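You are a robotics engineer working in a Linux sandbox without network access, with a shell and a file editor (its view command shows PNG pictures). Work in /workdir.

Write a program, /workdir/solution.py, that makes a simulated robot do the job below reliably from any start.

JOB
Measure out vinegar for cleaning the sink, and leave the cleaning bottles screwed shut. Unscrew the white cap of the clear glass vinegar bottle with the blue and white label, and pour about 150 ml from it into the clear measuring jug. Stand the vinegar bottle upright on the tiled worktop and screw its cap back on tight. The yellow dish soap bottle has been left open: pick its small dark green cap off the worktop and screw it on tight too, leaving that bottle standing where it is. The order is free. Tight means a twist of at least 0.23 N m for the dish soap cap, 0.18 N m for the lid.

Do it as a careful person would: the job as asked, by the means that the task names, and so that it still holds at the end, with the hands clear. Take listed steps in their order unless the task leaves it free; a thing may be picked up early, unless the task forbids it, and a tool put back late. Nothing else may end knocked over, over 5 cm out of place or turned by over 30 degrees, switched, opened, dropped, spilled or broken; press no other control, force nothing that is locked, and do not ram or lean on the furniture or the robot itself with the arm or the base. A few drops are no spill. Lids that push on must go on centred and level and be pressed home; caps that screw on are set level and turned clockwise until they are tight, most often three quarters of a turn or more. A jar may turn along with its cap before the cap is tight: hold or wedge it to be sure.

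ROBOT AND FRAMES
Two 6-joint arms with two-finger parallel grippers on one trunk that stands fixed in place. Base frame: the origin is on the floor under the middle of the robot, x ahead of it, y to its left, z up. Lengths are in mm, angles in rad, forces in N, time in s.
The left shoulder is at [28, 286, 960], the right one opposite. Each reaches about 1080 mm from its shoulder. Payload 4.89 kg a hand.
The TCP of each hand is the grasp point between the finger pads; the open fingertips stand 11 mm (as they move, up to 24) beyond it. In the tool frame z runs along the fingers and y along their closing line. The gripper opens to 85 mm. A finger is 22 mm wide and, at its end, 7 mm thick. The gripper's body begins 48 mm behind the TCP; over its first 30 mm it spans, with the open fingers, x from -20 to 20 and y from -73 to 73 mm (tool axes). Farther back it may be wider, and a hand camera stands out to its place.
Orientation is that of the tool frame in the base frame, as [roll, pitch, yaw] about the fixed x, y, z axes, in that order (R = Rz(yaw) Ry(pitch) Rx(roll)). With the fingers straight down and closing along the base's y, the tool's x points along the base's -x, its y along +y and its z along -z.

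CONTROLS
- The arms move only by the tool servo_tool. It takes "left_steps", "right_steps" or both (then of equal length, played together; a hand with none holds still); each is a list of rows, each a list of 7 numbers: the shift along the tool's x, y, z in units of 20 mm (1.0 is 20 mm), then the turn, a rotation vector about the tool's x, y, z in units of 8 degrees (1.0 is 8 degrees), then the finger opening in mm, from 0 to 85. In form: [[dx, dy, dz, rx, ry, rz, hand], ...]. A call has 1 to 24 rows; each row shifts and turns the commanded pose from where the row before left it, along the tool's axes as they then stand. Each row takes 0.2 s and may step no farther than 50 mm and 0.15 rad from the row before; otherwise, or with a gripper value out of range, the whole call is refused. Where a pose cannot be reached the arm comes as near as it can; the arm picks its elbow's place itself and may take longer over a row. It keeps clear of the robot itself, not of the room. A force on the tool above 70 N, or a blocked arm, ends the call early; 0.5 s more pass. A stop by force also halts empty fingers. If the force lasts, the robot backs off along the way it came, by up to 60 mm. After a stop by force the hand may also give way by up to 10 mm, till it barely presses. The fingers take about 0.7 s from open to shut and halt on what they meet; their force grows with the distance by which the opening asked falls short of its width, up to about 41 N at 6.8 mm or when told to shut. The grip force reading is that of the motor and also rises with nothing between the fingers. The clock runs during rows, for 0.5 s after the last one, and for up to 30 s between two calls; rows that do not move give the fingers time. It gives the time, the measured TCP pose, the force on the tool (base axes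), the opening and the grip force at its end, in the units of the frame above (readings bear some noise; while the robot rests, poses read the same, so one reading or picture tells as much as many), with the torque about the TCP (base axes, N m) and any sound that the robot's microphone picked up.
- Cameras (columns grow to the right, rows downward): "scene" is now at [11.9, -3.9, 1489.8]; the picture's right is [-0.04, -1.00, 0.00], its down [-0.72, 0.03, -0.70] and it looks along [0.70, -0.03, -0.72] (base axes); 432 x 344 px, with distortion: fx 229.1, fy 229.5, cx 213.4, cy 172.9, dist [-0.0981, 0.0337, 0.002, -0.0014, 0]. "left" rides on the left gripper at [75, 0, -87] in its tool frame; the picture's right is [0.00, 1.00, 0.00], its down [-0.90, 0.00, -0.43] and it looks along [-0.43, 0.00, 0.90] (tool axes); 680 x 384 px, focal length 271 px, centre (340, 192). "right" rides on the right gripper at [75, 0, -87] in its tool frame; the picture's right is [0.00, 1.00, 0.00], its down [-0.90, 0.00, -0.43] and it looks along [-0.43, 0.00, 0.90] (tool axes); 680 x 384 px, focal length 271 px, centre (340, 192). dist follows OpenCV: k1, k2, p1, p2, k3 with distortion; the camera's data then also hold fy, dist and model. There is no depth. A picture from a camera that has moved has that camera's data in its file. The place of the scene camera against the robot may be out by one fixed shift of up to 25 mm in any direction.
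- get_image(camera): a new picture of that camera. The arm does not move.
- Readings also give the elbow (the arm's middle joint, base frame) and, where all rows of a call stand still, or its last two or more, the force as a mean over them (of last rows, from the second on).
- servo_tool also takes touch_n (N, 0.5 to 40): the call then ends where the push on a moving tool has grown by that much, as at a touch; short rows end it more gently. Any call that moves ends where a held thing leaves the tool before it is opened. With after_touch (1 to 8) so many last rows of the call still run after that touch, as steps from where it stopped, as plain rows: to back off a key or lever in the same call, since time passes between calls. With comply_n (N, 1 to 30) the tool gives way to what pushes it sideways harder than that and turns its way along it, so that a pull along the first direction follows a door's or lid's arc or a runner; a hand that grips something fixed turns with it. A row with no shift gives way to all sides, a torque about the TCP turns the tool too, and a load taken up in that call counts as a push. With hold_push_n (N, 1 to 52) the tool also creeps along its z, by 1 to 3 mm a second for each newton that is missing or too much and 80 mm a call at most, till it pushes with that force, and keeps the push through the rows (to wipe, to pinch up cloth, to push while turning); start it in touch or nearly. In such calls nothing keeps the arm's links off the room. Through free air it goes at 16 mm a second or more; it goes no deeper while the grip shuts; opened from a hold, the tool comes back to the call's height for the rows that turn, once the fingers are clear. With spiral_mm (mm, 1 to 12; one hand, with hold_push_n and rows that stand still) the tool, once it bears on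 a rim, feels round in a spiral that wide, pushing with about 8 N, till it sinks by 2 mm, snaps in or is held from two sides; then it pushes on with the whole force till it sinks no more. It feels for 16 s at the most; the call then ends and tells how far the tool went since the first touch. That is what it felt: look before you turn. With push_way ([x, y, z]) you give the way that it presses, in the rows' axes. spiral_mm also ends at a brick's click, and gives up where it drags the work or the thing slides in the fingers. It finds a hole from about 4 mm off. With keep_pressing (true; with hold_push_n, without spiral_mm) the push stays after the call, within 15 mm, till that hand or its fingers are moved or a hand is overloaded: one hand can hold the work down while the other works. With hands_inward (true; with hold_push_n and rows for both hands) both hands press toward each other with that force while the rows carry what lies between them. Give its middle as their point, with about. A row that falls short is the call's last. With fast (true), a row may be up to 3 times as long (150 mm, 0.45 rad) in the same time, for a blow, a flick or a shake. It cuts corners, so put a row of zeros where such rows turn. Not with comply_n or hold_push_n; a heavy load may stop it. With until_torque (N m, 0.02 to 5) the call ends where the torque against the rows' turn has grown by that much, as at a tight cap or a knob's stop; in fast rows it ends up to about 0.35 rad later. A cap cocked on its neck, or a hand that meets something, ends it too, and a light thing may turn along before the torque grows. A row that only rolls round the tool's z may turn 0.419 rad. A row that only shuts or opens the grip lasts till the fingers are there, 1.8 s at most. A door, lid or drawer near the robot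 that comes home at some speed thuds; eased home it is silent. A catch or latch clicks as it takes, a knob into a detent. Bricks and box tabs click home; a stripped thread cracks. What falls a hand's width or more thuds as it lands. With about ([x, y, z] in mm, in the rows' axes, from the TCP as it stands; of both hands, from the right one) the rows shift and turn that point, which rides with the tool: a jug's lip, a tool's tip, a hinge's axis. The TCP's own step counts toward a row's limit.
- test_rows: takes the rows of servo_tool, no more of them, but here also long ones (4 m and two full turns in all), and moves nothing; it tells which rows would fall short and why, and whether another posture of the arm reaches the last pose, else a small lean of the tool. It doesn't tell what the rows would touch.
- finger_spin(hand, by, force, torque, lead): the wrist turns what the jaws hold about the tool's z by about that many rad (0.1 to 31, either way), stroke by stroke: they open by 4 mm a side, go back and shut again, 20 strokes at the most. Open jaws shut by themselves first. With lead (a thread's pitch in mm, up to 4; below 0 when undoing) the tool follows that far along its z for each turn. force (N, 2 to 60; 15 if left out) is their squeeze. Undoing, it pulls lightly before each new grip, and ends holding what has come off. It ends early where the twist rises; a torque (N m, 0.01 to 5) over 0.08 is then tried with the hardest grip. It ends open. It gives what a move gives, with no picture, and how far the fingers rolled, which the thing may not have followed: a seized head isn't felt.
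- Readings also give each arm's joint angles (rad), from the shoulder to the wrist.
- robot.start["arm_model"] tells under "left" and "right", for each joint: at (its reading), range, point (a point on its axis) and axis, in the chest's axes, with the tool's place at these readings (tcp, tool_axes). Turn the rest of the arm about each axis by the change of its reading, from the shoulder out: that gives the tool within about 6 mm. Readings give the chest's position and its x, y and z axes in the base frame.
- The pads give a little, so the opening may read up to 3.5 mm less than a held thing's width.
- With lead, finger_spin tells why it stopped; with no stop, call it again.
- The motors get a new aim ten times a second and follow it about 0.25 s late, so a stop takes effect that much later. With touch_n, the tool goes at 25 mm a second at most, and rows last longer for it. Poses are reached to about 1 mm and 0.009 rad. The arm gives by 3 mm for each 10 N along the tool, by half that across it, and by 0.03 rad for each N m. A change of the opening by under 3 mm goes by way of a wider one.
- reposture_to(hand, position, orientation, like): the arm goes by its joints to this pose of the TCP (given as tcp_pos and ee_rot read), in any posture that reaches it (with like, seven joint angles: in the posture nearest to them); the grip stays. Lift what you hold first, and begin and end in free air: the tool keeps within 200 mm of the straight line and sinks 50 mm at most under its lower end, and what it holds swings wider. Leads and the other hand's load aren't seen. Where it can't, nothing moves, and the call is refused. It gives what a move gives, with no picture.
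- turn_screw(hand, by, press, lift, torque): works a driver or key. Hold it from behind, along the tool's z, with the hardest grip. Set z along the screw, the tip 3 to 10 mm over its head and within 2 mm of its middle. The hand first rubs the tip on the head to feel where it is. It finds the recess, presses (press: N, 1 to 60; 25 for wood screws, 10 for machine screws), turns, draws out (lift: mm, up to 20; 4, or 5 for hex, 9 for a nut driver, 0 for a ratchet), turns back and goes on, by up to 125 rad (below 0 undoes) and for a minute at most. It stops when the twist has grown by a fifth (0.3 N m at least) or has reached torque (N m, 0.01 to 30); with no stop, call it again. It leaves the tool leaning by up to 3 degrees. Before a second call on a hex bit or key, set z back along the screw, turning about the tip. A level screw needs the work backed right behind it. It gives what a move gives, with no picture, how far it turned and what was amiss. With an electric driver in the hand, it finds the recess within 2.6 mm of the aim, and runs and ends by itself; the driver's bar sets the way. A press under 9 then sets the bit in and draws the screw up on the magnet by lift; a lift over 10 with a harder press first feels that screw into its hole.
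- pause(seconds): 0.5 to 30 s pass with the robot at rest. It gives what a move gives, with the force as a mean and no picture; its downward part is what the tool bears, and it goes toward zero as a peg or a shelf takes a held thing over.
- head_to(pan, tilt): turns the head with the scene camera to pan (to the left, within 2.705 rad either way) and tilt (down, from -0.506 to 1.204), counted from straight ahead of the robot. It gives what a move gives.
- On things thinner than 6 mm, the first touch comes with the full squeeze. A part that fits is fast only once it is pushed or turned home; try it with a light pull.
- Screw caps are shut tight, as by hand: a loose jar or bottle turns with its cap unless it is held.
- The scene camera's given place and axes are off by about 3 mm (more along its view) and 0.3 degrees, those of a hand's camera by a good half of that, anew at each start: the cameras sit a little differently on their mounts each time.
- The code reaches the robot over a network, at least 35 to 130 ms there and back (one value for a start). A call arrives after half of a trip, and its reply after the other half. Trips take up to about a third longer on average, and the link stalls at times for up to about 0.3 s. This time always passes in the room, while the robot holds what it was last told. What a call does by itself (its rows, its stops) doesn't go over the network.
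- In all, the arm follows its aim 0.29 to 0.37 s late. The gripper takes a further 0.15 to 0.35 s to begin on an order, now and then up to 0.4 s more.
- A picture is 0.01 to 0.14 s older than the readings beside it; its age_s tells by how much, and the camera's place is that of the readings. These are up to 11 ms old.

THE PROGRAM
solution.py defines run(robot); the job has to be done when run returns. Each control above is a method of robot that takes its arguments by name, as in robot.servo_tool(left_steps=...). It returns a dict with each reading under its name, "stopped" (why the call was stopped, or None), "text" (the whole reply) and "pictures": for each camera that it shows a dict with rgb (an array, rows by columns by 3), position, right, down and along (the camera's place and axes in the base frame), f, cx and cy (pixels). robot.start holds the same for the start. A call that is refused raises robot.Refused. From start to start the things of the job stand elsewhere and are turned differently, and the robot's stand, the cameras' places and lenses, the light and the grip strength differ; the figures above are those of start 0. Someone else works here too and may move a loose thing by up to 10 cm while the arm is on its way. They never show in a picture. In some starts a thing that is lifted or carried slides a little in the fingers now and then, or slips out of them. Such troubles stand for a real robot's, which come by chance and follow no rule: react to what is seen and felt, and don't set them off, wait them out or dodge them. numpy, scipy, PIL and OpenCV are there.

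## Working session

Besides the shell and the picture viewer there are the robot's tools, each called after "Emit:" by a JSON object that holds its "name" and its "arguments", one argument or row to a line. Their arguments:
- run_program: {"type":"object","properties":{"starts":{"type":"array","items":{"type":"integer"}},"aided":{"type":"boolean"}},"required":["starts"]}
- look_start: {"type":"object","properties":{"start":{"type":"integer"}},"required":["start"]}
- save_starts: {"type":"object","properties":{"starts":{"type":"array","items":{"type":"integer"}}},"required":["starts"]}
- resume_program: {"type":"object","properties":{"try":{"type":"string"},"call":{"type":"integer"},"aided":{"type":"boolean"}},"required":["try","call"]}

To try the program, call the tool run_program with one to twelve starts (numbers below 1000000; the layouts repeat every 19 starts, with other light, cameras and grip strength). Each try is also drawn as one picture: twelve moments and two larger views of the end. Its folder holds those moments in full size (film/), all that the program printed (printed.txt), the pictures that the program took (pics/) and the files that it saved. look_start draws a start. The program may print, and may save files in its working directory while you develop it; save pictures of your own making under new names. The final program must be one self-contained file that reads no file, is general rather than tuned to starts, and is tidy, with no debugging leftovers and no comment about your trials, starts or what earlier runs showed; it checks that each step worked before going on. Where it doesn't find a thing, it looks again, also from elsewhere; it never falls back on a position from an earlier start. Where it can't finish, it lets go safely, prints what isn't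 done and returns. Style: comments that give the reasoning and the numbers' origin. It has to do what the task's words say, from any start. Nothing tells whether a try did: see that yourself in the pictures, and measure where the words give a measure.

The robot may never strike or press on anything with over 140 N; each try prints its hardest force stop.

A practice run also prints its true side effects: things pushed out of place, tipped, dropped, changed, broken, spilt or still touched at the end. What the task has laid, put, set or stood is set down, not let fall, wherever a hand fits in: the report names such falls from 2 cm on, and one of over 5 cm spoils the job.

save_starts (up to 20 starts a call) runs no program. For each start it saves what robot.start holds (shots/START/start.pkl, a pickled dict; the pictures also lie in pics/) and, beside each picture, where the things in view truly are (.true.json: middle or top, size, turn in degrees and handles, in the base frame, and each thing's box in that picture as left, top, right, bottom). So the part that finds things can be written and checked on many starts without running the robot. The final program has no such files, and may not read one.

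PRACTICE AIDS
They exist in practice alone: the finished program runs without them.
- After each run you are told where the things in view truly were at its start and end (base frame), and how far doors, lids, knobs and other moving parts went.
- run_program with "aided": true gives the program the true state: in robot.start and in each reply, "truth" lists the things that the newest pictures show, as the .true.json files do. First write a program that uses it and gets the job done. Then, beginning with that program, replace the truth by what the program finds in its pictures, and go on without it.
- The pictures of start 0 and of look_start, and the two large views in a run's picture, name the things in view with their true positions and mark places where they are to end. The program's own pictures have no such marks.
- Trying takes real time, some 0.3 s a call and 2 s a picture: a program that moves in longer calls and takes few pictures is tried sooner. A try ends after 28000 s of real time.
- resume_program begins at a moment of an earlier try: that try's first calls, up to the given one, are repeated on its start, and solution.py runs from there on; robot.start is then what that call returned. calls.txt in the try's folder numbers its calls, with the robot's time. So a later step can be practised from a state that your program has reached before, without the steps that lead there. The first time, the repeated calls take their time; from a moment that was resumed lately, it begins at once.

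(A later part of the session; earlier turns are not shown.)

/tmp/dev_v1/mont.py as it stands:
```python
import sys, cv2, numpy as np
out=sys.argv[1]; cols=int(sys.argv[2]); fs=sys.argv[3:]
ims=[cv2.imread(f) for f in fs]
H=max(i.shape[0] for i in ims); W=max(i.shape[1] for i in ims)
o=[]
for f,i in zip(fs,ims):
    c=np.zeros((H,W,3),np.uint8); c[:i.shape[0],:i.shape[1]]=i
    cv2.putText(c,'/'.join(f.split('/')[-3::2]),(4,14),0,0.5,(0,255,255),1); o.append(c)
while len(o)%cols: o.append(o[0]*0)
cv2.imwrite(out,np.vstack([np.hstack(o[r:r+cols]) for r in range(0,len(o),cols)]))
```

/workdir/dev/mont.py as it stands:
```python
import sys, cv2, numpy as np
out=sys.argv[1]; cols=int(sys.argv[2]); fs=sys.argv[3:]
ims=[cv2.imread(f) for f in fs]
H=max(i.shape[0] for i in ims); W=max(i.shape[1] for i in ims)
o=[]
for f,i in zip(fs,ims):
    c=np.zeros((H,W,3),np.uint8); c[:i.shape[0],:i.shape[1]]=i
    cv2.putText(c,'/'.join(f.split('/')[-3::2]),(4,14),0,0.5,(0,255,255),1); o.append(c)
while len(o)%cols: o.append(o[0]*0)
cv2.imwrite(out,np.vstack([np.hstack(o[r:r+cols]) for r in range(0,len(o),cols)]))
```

View /tmp/a.png

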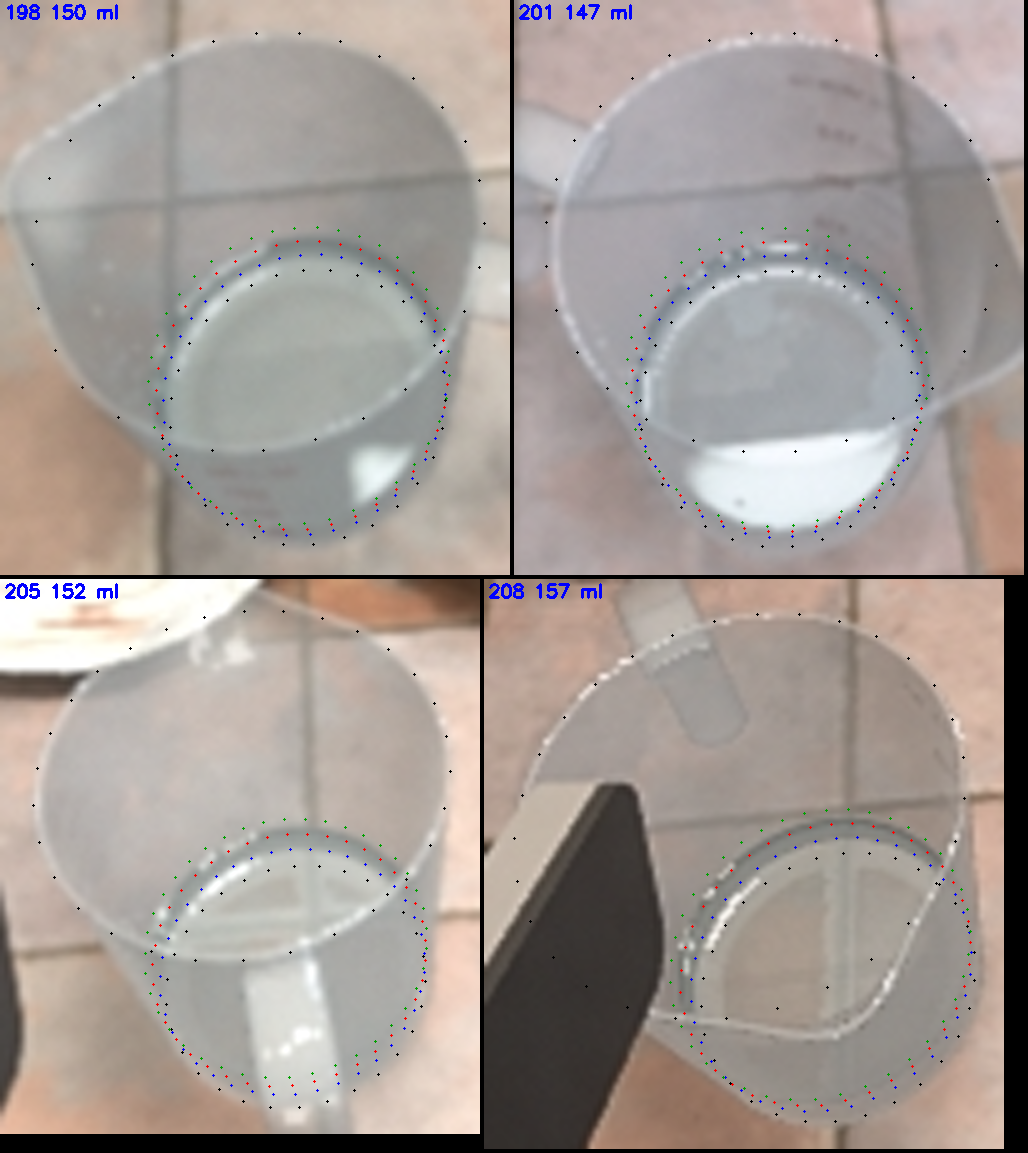

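Emit:
{"name": "run_program", "arguments": {
  "starts": [210,211,212,213,214,215,216,217,218,219,220,221]
}}

```text
start 210: the program ran to its end; ended at 577 s after 174 calls; force stops 0; side effects: none; picture: runs/051_start210/film.png
truly, at the start (base frame, mm): vinegar bottle middle [610.0, 113.0, 1019.0], turned 57.0 degrees; measuring jug middle [560.0, -277.0, 975.0], turned -135.0 degrees; tiled worktop top [820.0, 20.0, 903.0], turned -90.0 degrees; dish soap bottle middle [761.0, 279.0, 996.0], turned -14.0 degrees; lid middle [610.0, 113.0, 1130.0], turned 57.0 degrees
truly, at the end (base frame, mm): vinegar bottle middle [542.0, 80.0, 1019.0], turned 55.0 degrees; measuring jug middle [560.0, -277.0, 975.0], turned -135.0 degrees; tiled worktop top [820.0, 20.0, 903.0], turned -90.0 degrees; dish soap bottle middle [761.0, 278.0, 996.0], turned -14.0 degrees; kettle lid middle [846.0, 594.0, 1118.0], turned to -0.0 degrees (shut 0.0, open 82.0); dish soap cap middle [761.0, 278.0, 1084.0], turned 168.0 degrees; kettle switch middle [772.0, 512.0, 941.0], turned to 0.0 degrees (shut 0.0, open 14.0); kettle middle [855.0, 567.0, 1017.0], turned -70.0 degrees; lid middle [542.0, 80.0, 1131.0], turned 77.0 degrees; kettle base middle [844.0, 597.0, 914.0], turned -70.0 degrees
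truly, parts that move: kettle lid turns from 0 (shut) to 82 (open) degrees: -0 at the start, -0 to -0 on the way, -0 at the end; kettle switch turns from 0 (shut) to 14 (open) degrees: 0 at the start, 0 to 0 on the way, 0 at the end; food waste caddy lid turns from 0 (shut) to 108 (open) degrees: -0 at the start, -0 to -0 on the way, -0 at the end
Poured 143 ml by weight. All done.

start 211: the program ran to its end; ended at 619 s after 178 calls; force stops 0; side effects: none; picture: runs/051_start211/film.png
truly, at the start (base frame, mm): vinegar bottle middle [634.0, 34.0, 1019.0], turned 138.0 degrees; measuring jug middle [580.0, -200.0, 975.0], turned -157.0 degrees; tiled worktop top [870.0, -30.0, 903.0], turned -90.0 degrees; dish soap bottle middle [660.0, 335.0, 996.0], turned 101.0 degrees; lid middle [634.0, 34.0, 1130.0], turned 138.0 degrees
truly, at the end (base frame, mm): vinegar bottle middle [637.0, 32.0, 1019.0], turned 154.0 degrees; measuring jug middle [580.0, -200.0, 975.0], turned -157.0 degrees; tiled worktop top [870.0, -30.0, 903.0], turned -90.0 degrees; dish soap bottle middle [660.0, 334.0, 996.0], turned 101.0 degrees; dish soap cap middle [660.0, 334.0, 1084.0], turned 160.0 degrees; kettle lid middle [896.0, 544.0, 1118.0], turned to -0.0 degrees (shut 0.0, open 82.0); kettle switch middle [822.0, 462.0, 941.0], turned to 0.0 degrees (shut 0.0, open 14.0); lid middle [637.0, 32.0, 1131.0], turned 159.0 degrees; kettle middle [905.0, 517.0, 1017.0], turned -70.0 degrees; kettle base middle [894.0, 547.0, 914.0], turned -70.0 degrees
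truly, parts that move: kettle lid turns from 0 (shut) to 82 (open) degrees: -0 at the start, -0 to -0 on the way, -0 at the end; kettle switch turns from 0 (shut) to 14 (open) degrees: 0 at the start, 0 to 0 on the way, 0 at the end; food waste caddy lid turns from 0 (shut) to 108 (open) degrees: -0 at the start, -0 to -0 on the way, -0 at the end
Poured 155 ml by weight. All done.

start 212: the program ran to its end; ended at 701 s after 222 calls; force stops 0; side effects: none; picture: runs/051_start212/film.png
truly, at the start (base frame, mm): vinegar bottle middle [508.0, -66.0, 1019.0], turned -142.0 degrees; measuring jug middle [490.0, -277.0, 975.0], turned 74.0 degrees; tiled worktop top [770.0, -80.0, 903.0], turned -90.0 degrees; dish soap bottle middle [612.0, 56.0, 996.0], turned -141.0 degrees; lid middle [508.0, -66.0, 1130.0], turned -142.0 degrees; dish soap cap middle [480.0, 150.0, 911.0], turned -90.0 degrees
truly, at the end (base frame, mm): vinegar bottle middle [592.0, 258.0, 1019.0], turned -137.0 degrees; measuring jug middle [490.0, -277.0, 975.0], turned 74.0 degrees; tiled worktop top [770.0, -80.0, 903.0], turned -90.0 degrees; dish soap bottle middle [612.0, 56.0, 996.0], turned -141.0 degrees; lid middle [592.0, 258.0, 1131.0], turned -68.0 degrees; kettle lid middle [796.0, 494.0, 1118.0], turned to -0.0 degrees (shut 0.0, open 82.0); kettle switch middle [722.0, 412.0, 941.0], turned to 0.0 degrees (shut 0.0, open 14.0); kettle middle [805.0, 467.0, 1017.0], turned -70.0 degrees; dish soap cap middle [612.0, 56.0, 1084.0], turned 153.0 degrees; kettle base middle [794.0, 497.0, 914.0], turned -70.0 degrees
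truly, parts that move: kettle switch turns from 0 (shut) to 14 (open) degrees: 0 at the start, 0 to 0 on the way, 0 at the end; kettle lid turns from 0 (shut) to 82 (open) degrees: -0 at the start, -0 to -0 on the way, -0 at the end; left low cupboard door turns from 0 (shut) to 108 (open) degrees: 0 at the start, 0 to 0 on the way, 0 at the end; food waste caddy lid turns from 0 (shut) to 108 (open) degrees: -0 at the start, -0 to -0 on the way, -0 at the end
Poured 158 ml by weight. All done.

start 213: the program ran to its end; ended at 655 s after 192 calls; force stops 0; side effects: none; picture: runs/051_start213/film.png
truly, at the start (base frame, mm): vinegar bottle middle [600.0, -49.0, 1019.0], turned 29.0 degrees; measuring jug middle [575.0, -339.0, 975.0], turned 67.0 degrees; tiled worktop top [820.0, -30.0, 903.0], turned -90.0 degrees; dish soap bottle middle [719.0, 195.0, 996.0], turned 125.0 degrees; lid middle [600.0, -49.0, 1130.0], turned 29.0 degrees; dish soap cap middle [530.0, 200.0, 911.0], turned -90.0 degrees
truly, at the end (base frame, mm): vinegar bottle middle [603.0, -48.0, 1019.0], turned 29.0 degrees; measuring jug middle [575.0, -339.0, 975.0], turned 67.0 degrees; tiled worktop top [820.0, -30.0, 903.0], turned -90.0 degrees; dish soap bottle middle [720.0, 193.0, 996.0], turned 124.0 degrees; kettle lid middle [846.0, 544.0, 1118.0], turned to -0.0 degrees (shut 0.0, open 82.0); dish soap cap middle [720.0, 193.0, 1084.0], turned 145.0 degrees; lid middle [603.0, -48.0, 1131.0], turned 56.0 degrees; kettle switch middle [772.0, 462.0, 941.0], turned to 0.0 degrees (shut 0.0, open 14.0); kettle middle [855.0, 517.0, 1017.0], turned -70.0 degrees; kettle base middle [844.0, 547.0, 914.0], turned -70.0 degrees
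truly, parts that move: kettle switch turns from 0 (shut) to 14 (open) degrees: 0 at the start, 0 to 0 on the way, 0 at the end; kettle lid turns from 0 (shut) to 82 (open) degrees: -0 at the start, -0 to -0 on the way, -0 at the end; food waste caddy lid turns from 0 (shut) to 108 (open) degrees: -0 at the start, -0 to -0 on the way, -0 at the end
Poured 147 ml by weight. All done.

start 214: the program ran to its end; ended at 669 s after 184 calls; force stops 0; side effects: none; picture: runs/051_start214/film.png
truly, at the start (base frame, mm): vinegar bottle middle [563.0, 29.0, 1019.0], turned 133.0 degrees; measuring jug middle [500.0, -349.0, 975.0], turned -103.0 degrees; tiled worktop top [770.0, -80.0, 903.0], turned -90.0 degrees; dish soap bottle middle [672.0, 68.0, 996.0], turned 97.0 degrees; lid middle [563.0, 29.0, 1130.0], turned 133.0 degrees; dish soap cap middle [480.0, 150.0, 911.0], turned -90.0 degrees
truly, at the end (base frame, mm): vinegar bottle middle [595.0, 255.0, 1019.0], turned 122.0 degrees; measuring jug middle [500.0, -349.0, 975.0], turned -103.0 degrees; tiled worktop top [770.0, -80.0, 903.0], turned -90.0 degrees; dish soap bottle middle [673.0, 67.0, 996.0], turned 96.0 degrees; lid middle [595.0, 255.0, 1131.0], turned -124.0 degrees; kettle lid middle [796.0, 494.0, 1118.0], turned to -0.0 degrees (shut 0.0, open 82.0); kettle switch middle [722.0, 412.0, 941.0], turned to 0.0 degrees (shut 0.0, open 14.0); kettle middle [805.0, 467.0, 1017.0], turned -70.0 degrees; dish soap cap middle [673.0, 67.0, 1084.0], turned 140.0 degrees; kettle base middle [794.0, 497.0, 914.0], turned -70.0 degrees
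truly, parts that move: kettle lid turns from 0 (shut) to 82 (open) degrees: -0 at the start, -0 to -0 on the way, -0 at the end; kettle switch turns from 0 (shut) to 14 (open) degrees: 0 at the start, 0 to 0 on the way, 0 at the end; left low cupboard door turns from 0 (shut) to 108 (open) degrees: 0 at the start, 0 to 0 on the way, 0 at the end; food waste caddy lid turns from 0 (shut) to 108 (open) degrees: -0 at the start, -0 to -0 on the way, -0 at the end
Poured 143 ml by weight. All done.

start 215: the program ran to its end; ended at 536 s after 176 calls; force stops 0; side effects: none; picture: runs/051_start215/film.png
truly, at the start (base frame, mm): vinegar bottle middle [514.0, -85.0, 1019.0], turned 104.0 degrees; measuring jug middle [486.0, -301.0, 975.0], turned -122.0 degrees; tiled worktop top [770.0, -30.0, 903.0], turned -90.0 degrees; dish soap bottle middle [656.0, 110.0, 996.0], turned -26.0 degrees; lid middle [514.0, -85.0, 1130.0], turned 104.0 degrees; dish soap cap middle [480.0, 200.0, 911.0], turned -90.0 degrees
truly, at the end (base frame, mm): vinegar bottle middle [555.0, -97.0, 1019.0], turned 92.0 degrees; measuring jug middle [486.0, -301.0, 975.0], turned -122.0 degrees; tiled worktop top [770.0, -30.0, 903.0], turned -90.0 degrees; dish soap bottle middle [656.0, 109.0, 996.0], turned -26.0 degrees; lid middle [555.0, -97.0, 1131.0], turned 132.0 degrees; kettle lid middle [796.0, 544.0, 1118.0], turned to -0.0 degrees (shut 0.0, open 82.0); kettle switch middle [722.0, 462.0, 941.0], turned to 0.0 degrees (shut 0.0, open 14.0); kettle middle [805.0, 517.0, 1017.0], turned -70.0 degrees; dish soap cap middle [656.0, 109.0, 1084.0], turned 137.0 degrees; kettle base middle [794.0, 547.0, 914.0], turned -70.0 degrees
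truly, parts that move: kettle switch turns from 0 (shut) to 14 (open) degrees: 0 at the start, 0 to 0 on the way, 0 at the end; kettle lid turns from 0 (shut) to 82 (open) degrees: -0 at the start, -0 to -0 on the way, -0 at the end; food waste caddy lid turns from 0 (shut) to 108 (open) degrees: -0 at the start, -0 to -0 on the way, -0 at the end
Poured 144 ml by weight. All done.

start 216: the program ran to its end; ended at 586 s after 174 calls; force stops 0; side effects: none; picture: runs/051_start216/film.png
truly, at the start (base frame, mm): vinegar bottle middle [627.0, 161.0, 1019.0], turned 174.0 degrees; measuring jug middle [572.0, -245.0, 975.0], turned -105.0 degrees; tiled worktop top [820.0, 20.0, 903.0], turned -90.0 degrees; dish soap bottle middle [679.0, 393.0, 996.0], turned -63.0 degrees; lid middle [627.0, 161.0, 1130.0], turned 174.0 degrees; dish soap cap middle [530.0, 250.0, 911.0], turned -90.0 degrees
truly, at the end (base frame, mm): vinegar bottle middle [642.0, 44.0, 1019.0], turned 172.0 degrees; measuring jug middle [572.0, -245.0, 975.0], turned -105.0 degrees; tiled worktop top [820.0, 20.0, 903.0], turned -90.0 degrees; dish soap bottle middle [679.0, 393.0, 996.0], turned -63.0 degrees; dish soap cap middle [679.0, 393.0, 1084.0], turned 171.0 degrees; kettle lid middle [846.0, 594.0, 1118.0], turned to -0.0 degrees (shut 0.0, open 82.0); kettle switch middle [772.0, 512.0, 941.0], turned to 0.0 degrees (shut 0.0, open 14.0); kettle middle [855.0, 567.0, 1017.0], turned -70.0 degrees; lid middle [642.0, 44.0, 1131.0], turned -171.0 degrees; kettle base middle [844.0, 597.0, 914.0], turned -70.0 degrees
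truly, parts that move: kettle lid turns from 0 (shut) to 82 (open) degrees: -0 at the start, -0 to -0 on the way, -0 at the end; kettle switch turns from 0 (shut) to 14 (open) degrees: 0 at the start, 0 to 0 on the way, 0 at the end; food waste caddy lid turns from 0 (shut) to 108 (open) degrees: -0 at the start, -0 to -0 on the way, -0 at the end
Poured 151 ml by weight. All done.

start 217: the program ran to its end; ended at 638 s after 203 calls; force stops 0; side effects: none; picture: runs/051_start217/film.png
truly, at the start (base frame, mm): vinegar bottle middle [505.0, 131.0, 1019.0], turned -51.0 degrees; measuring jug middle [458.0, -203.0, 975.0], turned -106.0 degrees; tiled worktop top [770.0, 20.0, 903.0], turned -90.0 degrees; dish soap bottle middle [631.0, 166.0, 996.0], turned -147.0 degrees; lid middle [505.0, 131.0, 1130.0], turned -51.0 degrees; dish soap cap middle [480.0, 250.0, 911.0], turned -90.0 degrees
truly, at the end (base frame, mm): vinegar bottle middle [594.0, 11.0, 1019.0], turned -71.0 degrees; measuring jug middle [458.0, -203.0, 975.0], turned -106.0 degrees; tiled worktop top [770.0, 20.0, 903.0], turned -90.0 degrees; dish soap bottle middle [631.0, 166.0, 996.0], turned -148.0 degrees; kettle lid middle [796.0, 594.0, 1118.0], turned to -0.0 degrees (shut 0.0, open 82.0); kettle switch middle [722.0, 512.0, 941.0], turned to 0.0 degrees (shut 0.0, open 14.0); dish soap cap middle [631.0, 166.0, 1084.0], turned 135.0 degrees; kettle middle [805.0, 567.0, 1017.0], turned -70.0 degrees; lid middle [594.0, 11.0, 1131.0], turned -17.0 degrees; kettle base middle [794.0, 597.0, 914.0], turned -70.0 degrees
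truly, parts that move: kettle lid turns from 0 (shut) to 82 (open) degrees: -0 at the start, -0 to -0 on the way, -0 at the end; kettle switch turns from 0 (shut) to 14 (open) degrees: 0 at the start, 0 to 0 on the way, 0 at the end; left low cupboard door turns from 0 (shut) to 108 (open) degrees: 0 at the start, 0 to 0 on the way, 0 at the end; food waste caddy lid turns from 0 (shut) to 108 (open) degrees: -0 at the start, -0 to -0 on the way, -0 at the end
Poured 158 ml by weight. All done.

start 218: the program ran to its end; ended at 618 s after 175 calls; force stops 0; side effects: none; picture: runs/051_start218/film.png
truly, at the start (base frame, mm): vinegar bottle middle [554.0, 16.0, 1019.0], turned 41.0 degrees; measuring jug middle [523.0, -327.0, 975.0], turned -2.0 degrees; tiled worktop top [770.0, 20.0, 903.0], turned -90.0 degrees; dish soap bottle middle [589.0, 337.0, 996.0], turned -105.0 degrees; lid middle [554.0, 16.0, 1130.0], turned 41.0 degrees
truly, at the end (base frame, mm): vinegar bottle middle [555.0, 18.0, 1019.0], turned 42.0 degrees; measuring jug middle [523.0, -327.0, 975.0], turned -2.0 degrees; tiled worktop top [770.0, 20.0, 903.0], turned -90.0 degrees; dish soap bottle middle [589.0, 337.0, 996.0], turned -104.0 degrees; dish soap cap middle [589.0, 337.0, 1084.0], turned 168.0 degrees; kettle lid middle [796.0, 594.0, 1118.0], turned to -0.0 degrees (shut 0.0, open 82.0); kettle switch middle [722.0, 512.0, 941.0], turned to 0.0 degrees (shut 0.0, open 14.0); lid middle [555.0, 18.0, 1131.0], turned 69.0 degrees; kettle middle [805.0, 567.0, 1017.0], turned -70.0 degrees; kettle base middle [794.0, 597.0, 914.0], turned -70.0 degrees
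truly, parts that move: kettle switch turns from 0 (shut) to 14 (open) degrees: 0 at the start, 0 to 0 on the way, 0 at the end; food waste caddy lid turns from 0 (shut) to 108 (open) degrees: -0 at the start, -0 to -0 on the way, -0 at the end; kettle lid turns from 0 (shut) to 82 (open) degrees: -0 at the start, -0 to -0 on the way, -0 at the end
Poured 157 ml by weight. All done.

start 219: the program ran to its end; ended at 691 s after 200 calls; force stops 0; side effects: none; picture: runs/051_start219/film.png
truly, at the start (base frame, mm): vinegar bottle middle [590.0, 83.0, 1019.0], turned 8.0 degrees; measuring jug middle [547.0, -364.0, 975.0], turned 78.0 degrees; tiled worktop top [820.0, -30.0, 903.0], turned -90.0 degrees; dish soap bottle middle [725.0, 143.0, 996.0], turned -78.0 degrees; lid middle [590.0, 83.0, 1130.0], turned 8.0 degrees
truly, at the end (base frame, mm): vinegar bottle middle [530.0, 38.0, 1019.0], turned 13.0 degrees; measuring jug middle [547.0, -364.0, 975.0], turned 78.0 degrees; tiled worktop top [820.0, -30.0, 903.0], turned -90.0 degrees; dish soap bottle middle [724.0, 143.0, 996.0], turned -77.0 degrees; kettle lid middle [846.0, 544.0, 1118.0], turned to -0.0 degrees (shut 0.0, open 82.0); lid middle [530.0, 38.0, 1131.0], turned 39.0 degrees; kettle switch middle [772.0, 462.0, 941.0], turned to 0.0 degrees (shut 0.0, open 14.0); dish soap cap middle [724.0, 143.0, 1084.0], turned 156.0 degrees; kettle middle [855.0, 517.0, 1017.0], turned -70.0 degrees; kettle base middle [844.0, 547.0, 914.0], turned -70.0 degrees
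truly, parts that move: kettle lid turns from 0 (shut) to 82 (open) degrees: -0 at the start, -0 to -0 on the way, -0 at the end; kettle switch turns from 0 (shut) to 14 (open) degrees: 0 at the start, 0 to 0 on the way, 0 at the end; food waste caddy lid turns from 0 (shut) to 108 (open) degrees: -0 at the start, -0 to -0 on the way, -0 at the end
Poured 148 ml by weight. All done.

start 220: the program ran to its end; ended at 669 s after 213 calls; force stops 0; side effects: none; picture: runs/051_start220/film.png
truly, at the start (base frame, mm): vinegar bottle middle [595.0, 166.0, 1019.0], turned 131.0 degrees; measuring jug middle [566.0, -224.0, 975.0], turned 60.0 degrees; tiled worktop top [870.0, 20.0, 903.0], turned -90.0 degrees; dish soap bottle middle [728.0, 330.0, 996.0], turned -33.0 degrees; lid middle [595.0, 166.0, 1130.0], turned 131.0 degrees; dish soap cap middle [580.0, 250.0, 911.0], turned -90.0 degrees
truly, at the end (base frame, mm): vinegar bottle middle [698.0, 81.0, 1019.0], turned 134.0 degrees; measuring jug middle [566.0, -224.0, 975.0], turned 60.0 degrees; tiled worktop top [870.0, 20.0, 903.0], turned -90.0 degrees; dish soap bottle middle [728.0, 330.0, 996.0], turned -33.0 degrees; dish soap cap middle [728.0, 330.0, 1084.0], turned 154.0 degrees; kettle lid middle [896.0, 594.0, 1118.0], turned to -0.0 degrees (shut 0.0, open 82.0); kettle switch middle [822.0, 512.0, 941.0], turned to 0.0 degrees (shut 0.0, open 14.0); kettle middle [905.0, 567.0, 1017.0], turned -70.0 degrees; kettle base middle [894.0, 597.0, 914.0], turned -70.0 degrees; lid middle [698.0, 81.0, 1131.0], turned 163.0 degrees
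truly, parts that move: kettle lid turns from 0 (shut) to 82 (open) degrees: -0 at the start, -0 to -0 on the way, -0 at the end; kettle switch turns from 0 (shut) to 14 (open) degrees: 0 at the start, 0 to 0 on the way, 0 at the end; food waste caddy lid turns from 0 (shut) to 108 (open) degrees: -0 at the start, -0 to -0 on the way, -0 at the end
Trouble: the left arm was stopped: stopped in row 5 (left hand): the held thing left the tool; the commanded pose is now the measured one
Poured 154 ml by weight. All done.

start 221: the program ran to its end; ended at 620 s after 188 calls; force stops 0; side effects: none; picture: runs/051_start221/film.png
truly, at the start (base frame, mm): vinegar bottle middle [623.0, -3.0, 1019.0], turned 164.0 degrees; measuring jug middle [591.0, -424.0, 975.0], turned -168.0 degrees; tiled worktop top [870.0, -80.0, 903.0], turned -90.0 degrees; dish soap bottle middle [765.0, 270.0, 996.0], turned -93.0 degrees; lid middle [623.0, -3.0, 1130.0], turned 164.0 degrees; dish soap cap middle [580.0, 150.0, 911.0], turned -90.0 degrees
truly, at the end (base frame, mm): vinegar bottle middle [600.0, -56.0, 1019.0], turned 163.0 degrees; measuring jug middle [591.0, -424.0, 975.0], turned -168.0 degrees; tiled worktop top [870.0, -80.0, 903.0], turned -90.0 degrees; dish soap bottle middle [766.0, 268.0, 996.0], turned -93.0 degrees; dish soap cap middle [766.0, 268.0, 1084.0], turned 155.0 degrees; lid middle [600.0, -56.0, 1131.0], turned 173.0 degrees; kettle lid middle [896.0, 494.0, 1118.0], turned to -0.0 degrees (shut 0.0, open 82.0); kettle switch middle [822.0, 412.0, 941.0], turned to 0.0 degrees (shut 0.0, open 14.0); kettle middle [905.0, 467.0, 1017.0], turned -70.0 degrees; kettle base middle [894.0, 497.0, 914.0], turned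 -70.0 degrees
truly, parts that move: kettle switch turns from 0 (shut) to 14 (open) degrees: 0 at the start, 0 to 0 on the way, 0 at the end; kettle lid turns from 0 (shut) to 82 (open) degrees: -0 at the start, -0 to -0 on the way, -0 at the end
Poured 144 ml by weight. All done.
```

View /workdir/runs/051_start220/film.png

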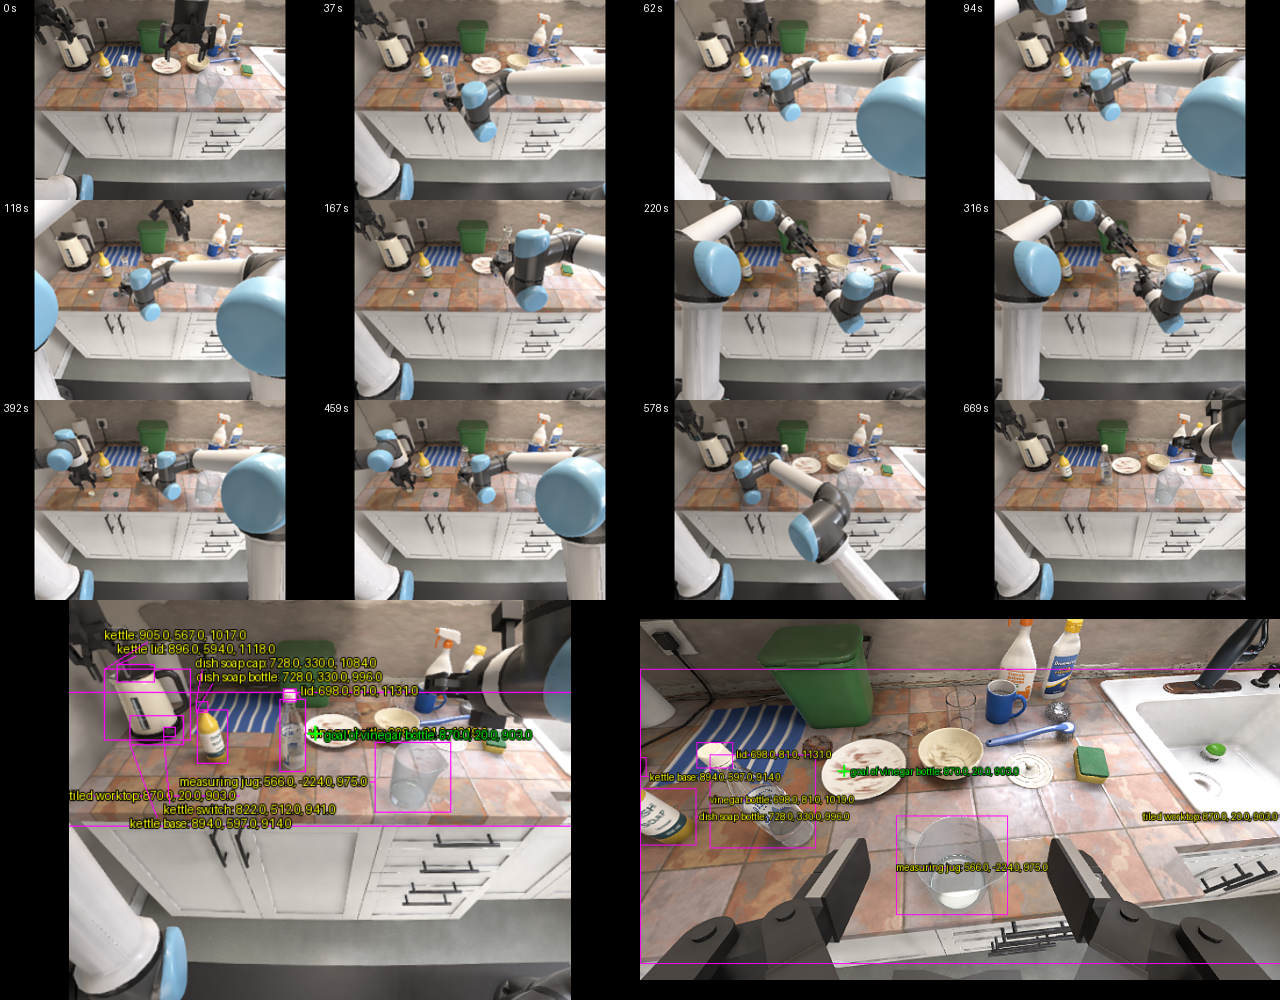

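```bash
cd /workdir; grep -n spin runs/051_start214/calls.txt; awk '{printf "%s:%s:%s ", $1,$2,substr($4,1,1)}' runs/051_start220/calls.txt; echo; ls runs/051_start220/pics | grep png | tr '\n' ' '; python3 dev/mont.py /tmp/a.png 4 $(ls runs/051_start220/pics/*_left.png | tail -n +5); python3 -c "
import cv2; i=cv2.imread('/tmp/a.png'); cv2.imwrite('/tmp/a.png',cv2.resize(i,None,fx=.6,fy=.6,interpolation=cv2.INTER_AREA))"
```

```text
31:31 90.0 s finger_spin
114:114 518.8 s finger_spin
169:169 641.1 s finger_spin
1:1.9:s 2:1.9:g 3:4.3:s 4:9.2:r 5:10.6:s 6:13.3:s 7:13.6:g 8:13.7:g 9:29.4:s 10:33.3:s 11:33.4:g 12:33.9:g 13:37.1:s 14:37.2:g 15:43.4:s 16:45.6:s 17:46.6:s 18:47.9:s 19:48.9:s 20:51.1:s 21:52.0:s 22:56.4:s 23:56.5:g 24:62.1:s 25:64.4:s 26:64.5:g 27:68.6:s 28:69.9:s 29:71.3:s 30:73.5:s 31:74.5:s 32:93.7:f 33:96.0:s 34:102.3:s 35:104.4:s 36:107.8:s 37:109.3:s 38:110.3:s 39:112.2:s 40:117.9:s 41:120.0:s 42:120.1:g 43:126.1:s 44:127.7:s 45:129.6:s 46:131.2:p 47:135.2:s 48:136.7:p 49:167.3:p 50:172.9:s 51:174.0:s 52:174.1:g 53:179.9:s 54:181.5:p 55:181.5:g 56:183.5:s 57:189.0:p 58:190.6:s 59:196.1:p 60:197.7:s 61:203.2:p 62:204.8:s 63:210.3:p 64:211.7:s 65:220.2:p 66:245.8:p 67:246.9:s 68:255.5:p 69:281.1:p 70:282.2:s 71:290.8:p 72:316.3:p 73:321.5:s 74:352.0:p 75:357.9:s 76:359.0:s 77:362.6:s 78:368.3:s 79:369.7:s 80:370.6:s 81:372.7:s 82:373.7:s 83:376.6:s 84:376.7:g 85:380.8:s 86:380.9:g 87:384.0:s 88:385.4:s 89:386.9:s 90:387.8:s 91:390.0:s 92:391.8:s 93:392.7:s 94:394.7:s 95:396.2:s 96:397.2:s 97:399.9:s 98:402.3:s 99:406.2:s 100:406.3:g 101:412.4:s 102:413.9:s 103:414.0:g 104:420.7:s 105:422.2:s 106:422.3:g 107:426.4:s 108:426.5:g 109:429.7:s 110:431.1:s 111:433.4:s 112:434.4:s 113:436.1:s 114:440.2:s 115:440.3:g 116:440.8:g 117:444.1:s 118:444.2:g 119:450.6:s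 120:452.9:s 121:453.9:s 122:455.4:s 123:456.3:s 124:458.5:s 125:459.5:s 126:464.9:s 127:464.9:g 128:470.5:s 129:472.9:s 130:472.9:g 131:475.0:s 132:476.5:s 133:478.1:s 134:479.6:s 135:482.6:s 136:485.0:s 137:486.9:s 138:488.5:p 139:490.6:s 140:492.2:p 141:494.1:s 142:498.7:s 143:502.3:s 144:515.7:f 145:517.1:s 146:518.0:s 147:520.6:s 148:520.6:g 149:526.3:s 150:527.8:s 151:529.2:s 152:530.1:s 153:532.9:s 154:535.2:s 155:539.2:s 156:539.2:g 157:543.5:s 158:543.5:g 159:547.7:s 160:547.7:g 161:550.9:s 162:552.2:s 163:553.5:s 164:555.6:s 165:556.5:s 166:558.3:s 167:562.9:s 168:568.0:s 169:568.1:g 170:568.5:g 171:571.8:s 172:571.8:g 173:578.0:s 174:580.1:s 175:581.0:s 176:582.4:s 177:583.3:s 178:585.4:s 179:586.3:s 180:589.5:s 181:589.5:g 182:595.1:s 183:597.5:s 184:597.5:g 185:599.4:s 186:600.9:s 187:602.5:s 188:604.0:s 189:606.9:s 190:609.2:s 191:611.1:s 192:612.7:p 193:614.6:s 194:616.2:p 195:618.2:s 196:622.7:s 197:626.6:s 198:639.4:f 199:640.9:s 200:641.9:s 201:644.2:s 202:644.3:g 203:649.9:s 204:651.0:s 205:652.6:s 206:653.5:s 207:656.3:s 208:658.6:s 209:663.8:s 210:663.9:g 211:665.4:s 212:666.3:s 213:668.7:s 
000_left.png 000_right.png 000_scene.png 002_left.png 008_right.png 009_left.png 013_right.png 014_left.png 017_right.png 029_left.png 033_left.png 055_left.png 068_left.png 072_left.png 109_left.png 111_left.png 126_right.png 130_left.png 133_left.png 135_left.png 143_right.png 144_left.png 146_right.png 156_left.png 159_left.png 179_left.png 187_right.png 190_left.png 192_left.png 201_right.png 202_left.png 204_right.png 214_left.png 217_left.png 237_left.png 245_right.png 
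```

View /tmp/a.png

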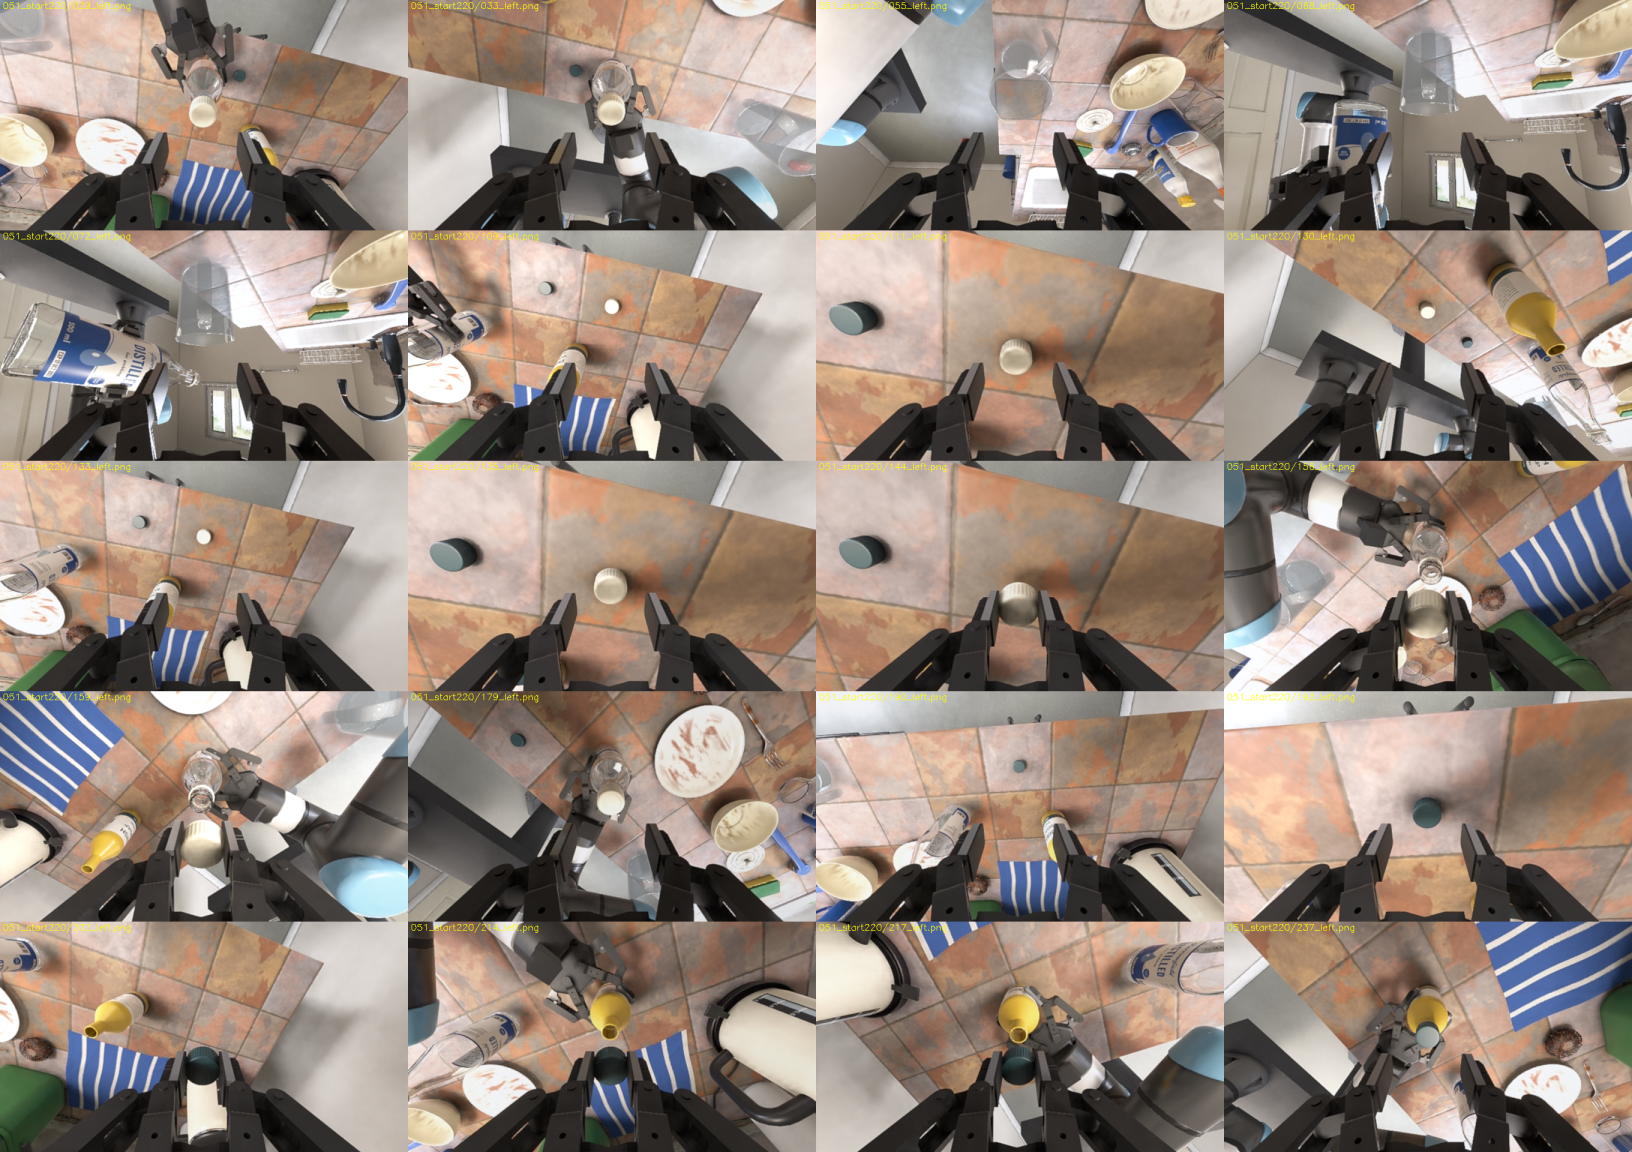

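```bash
cd /workdir && cat > dev/probe_tight.py <<'E'
import numpy as np
def run(robot):
    def show(tag, look=False):
        m=np.mean([robot.pause(seconds=.5)['left_moment'][2] for _ in range(4)])
        s=''
        if look:
            T={t['name']:t for t in robot.get_image(camera='left')['truth']}
            s=(T['lid']['yaw'],T['vinegar bottle']['yaw'],T['lid']['centre'])
        print(tag,round(float(m),2),s)
    robot.servo_tool(left_steps=[[0]*6+[40]]*3)
    show('open',True)
    robot.servo_tool(left_steps=[[0]*7]*8)
    show('shut',True)
    for k in range(12):
        robot.servo_tool(left_steps=[[0,0,0,0,0,-0.125*(1 if k<6 else 4),0],[0]*7]); show(f'undo {k}',k%2)
E
cp dev/probe_tight.py solution.py
```

```text
(no output)
```

Emit:
{"name": "resume_program", "arguments": {
  "try": "051_start214",
  "call": 114,
  "aided": true
}}

```text
start 214: the program ran to its end; ended at 596 s after 78 calls; force stops 0; side effects: vinegar is still touched; vinegar/cap is still touched; picture: runs/052_start214/film.png
truly, at the start (base frame, mm): vinegar bottle middle [563.0, 29.0, 1019.0], turned 133.0 degrees; measuring jug middle [500.0, -349.0, 975.0], turned -103.0 degrees; tiled worktop top [770.0, -80.0, 903.0], turned -90.0 degrees; dish soap bottle middle [672.0, 68.0, 996.0], turned 97.0 degrees; lid middle [563.0, 29.0, 1130.0], turned 133.0 degrees; dish soap cap middle [480.0, 150.0, 911.0], turned -90.0 degrees
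truly, at the end (base frame, mm): vinegar bottle middle [595.0, 255.0, 1019.0], turned 122.0 degrees; measuring jug middle [500.0, -349.0, 975.0], turned -103.0 degrees; dish soap bottle middle [672.0, 68.0, 996.0], turned 97.0 degrees; lid middle [595.0, 255.0, 1131.0], turned -102.0 degrees; dish soap cap middle [480.0, 150.0, 911.0], turned -90.0 degrees; kettle switch middle [722.0, 412.0, 941.0], turned to 0.0 degrees (shut 0.0, open 14.0); kettle middle [805.0, 467.0, 1017.0], turned -70.0 degrees; kettle lid middle [796.0, 494.0, 1118.0], turned to -0.0 degrees (shut 0.0, open 82.0); kettle base middle [794.0, 497.0, 914.0], turned -70.0 degrees; dish cloth middle [919.0, 209.0, 904.0], its own corners [[761.0, 365.0, 904.0], [764.0, 62.0, 905.0], [1068.0, 59.0, 904.0], [1065.0, 361.0, 906.0]], 100% lying open; worn rusty scourer middle [845.0, -10.0, 920.0], turned -50.0 degrees; side plate middle [760.0, -140.0, 913.0], turned -90.0 degrees
truly, parts that move: kettle lid turns from 0 (shut) to 82 (open) degrees: -0 at the start, -0 to -0 on the way, -0 at the end; kettle switch turns from 0 (shut) to 14 (open) degrees: 0 at the start, 0 to 0 on the way, 0 at the end; left low cupboard door turns from 0 (shut) to 108 (open) degrees: 0 at the start, 0 to 0 on the way, 0 at the end; food waste caddy lid turns from 0 (shut) to 108 (open) degrees: -0 at the start, -0 to -0 on the way, -0 at the end
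open -0.0 (-124.0, 122.0, [595.0, 255.0, 1131.0])
shut 0.0 (-124.0, 122.0, [595.0, 255.0, 1131.0])
undo 0 -0.23 
undo 1 -0.31 (-122.0, 122.0, [595.0, 255.0, 1131.0])
undo 2 -0.22 
undo 3 -0.21 (-122.0, 122.0, [595.0, 255.0, 1131.0])
undo 4 -0.31 
undo 5 -0.32 (-120.0, 122.0, [595.0, 255.0, 1131.0])
undo 6 -0.2 
undo 7 0.09 (-114.0, 121.0, [595.0, 255.0, 1131.0])
undo 8 0.04 
undo 9 -0.06 (-110.0, 122.0, [595.0, 255.0, 1131.0])
undo 10 -0.17 
undo 11 -0.1 (-102.0, 122.0, [595.0, 255.0, 1131.0])
```

```bash
cd /workdir && cp dev/final_v5.py solution.py && cmp solution.py runs/051_start220/solution.py && echo same
```

```text
same
```

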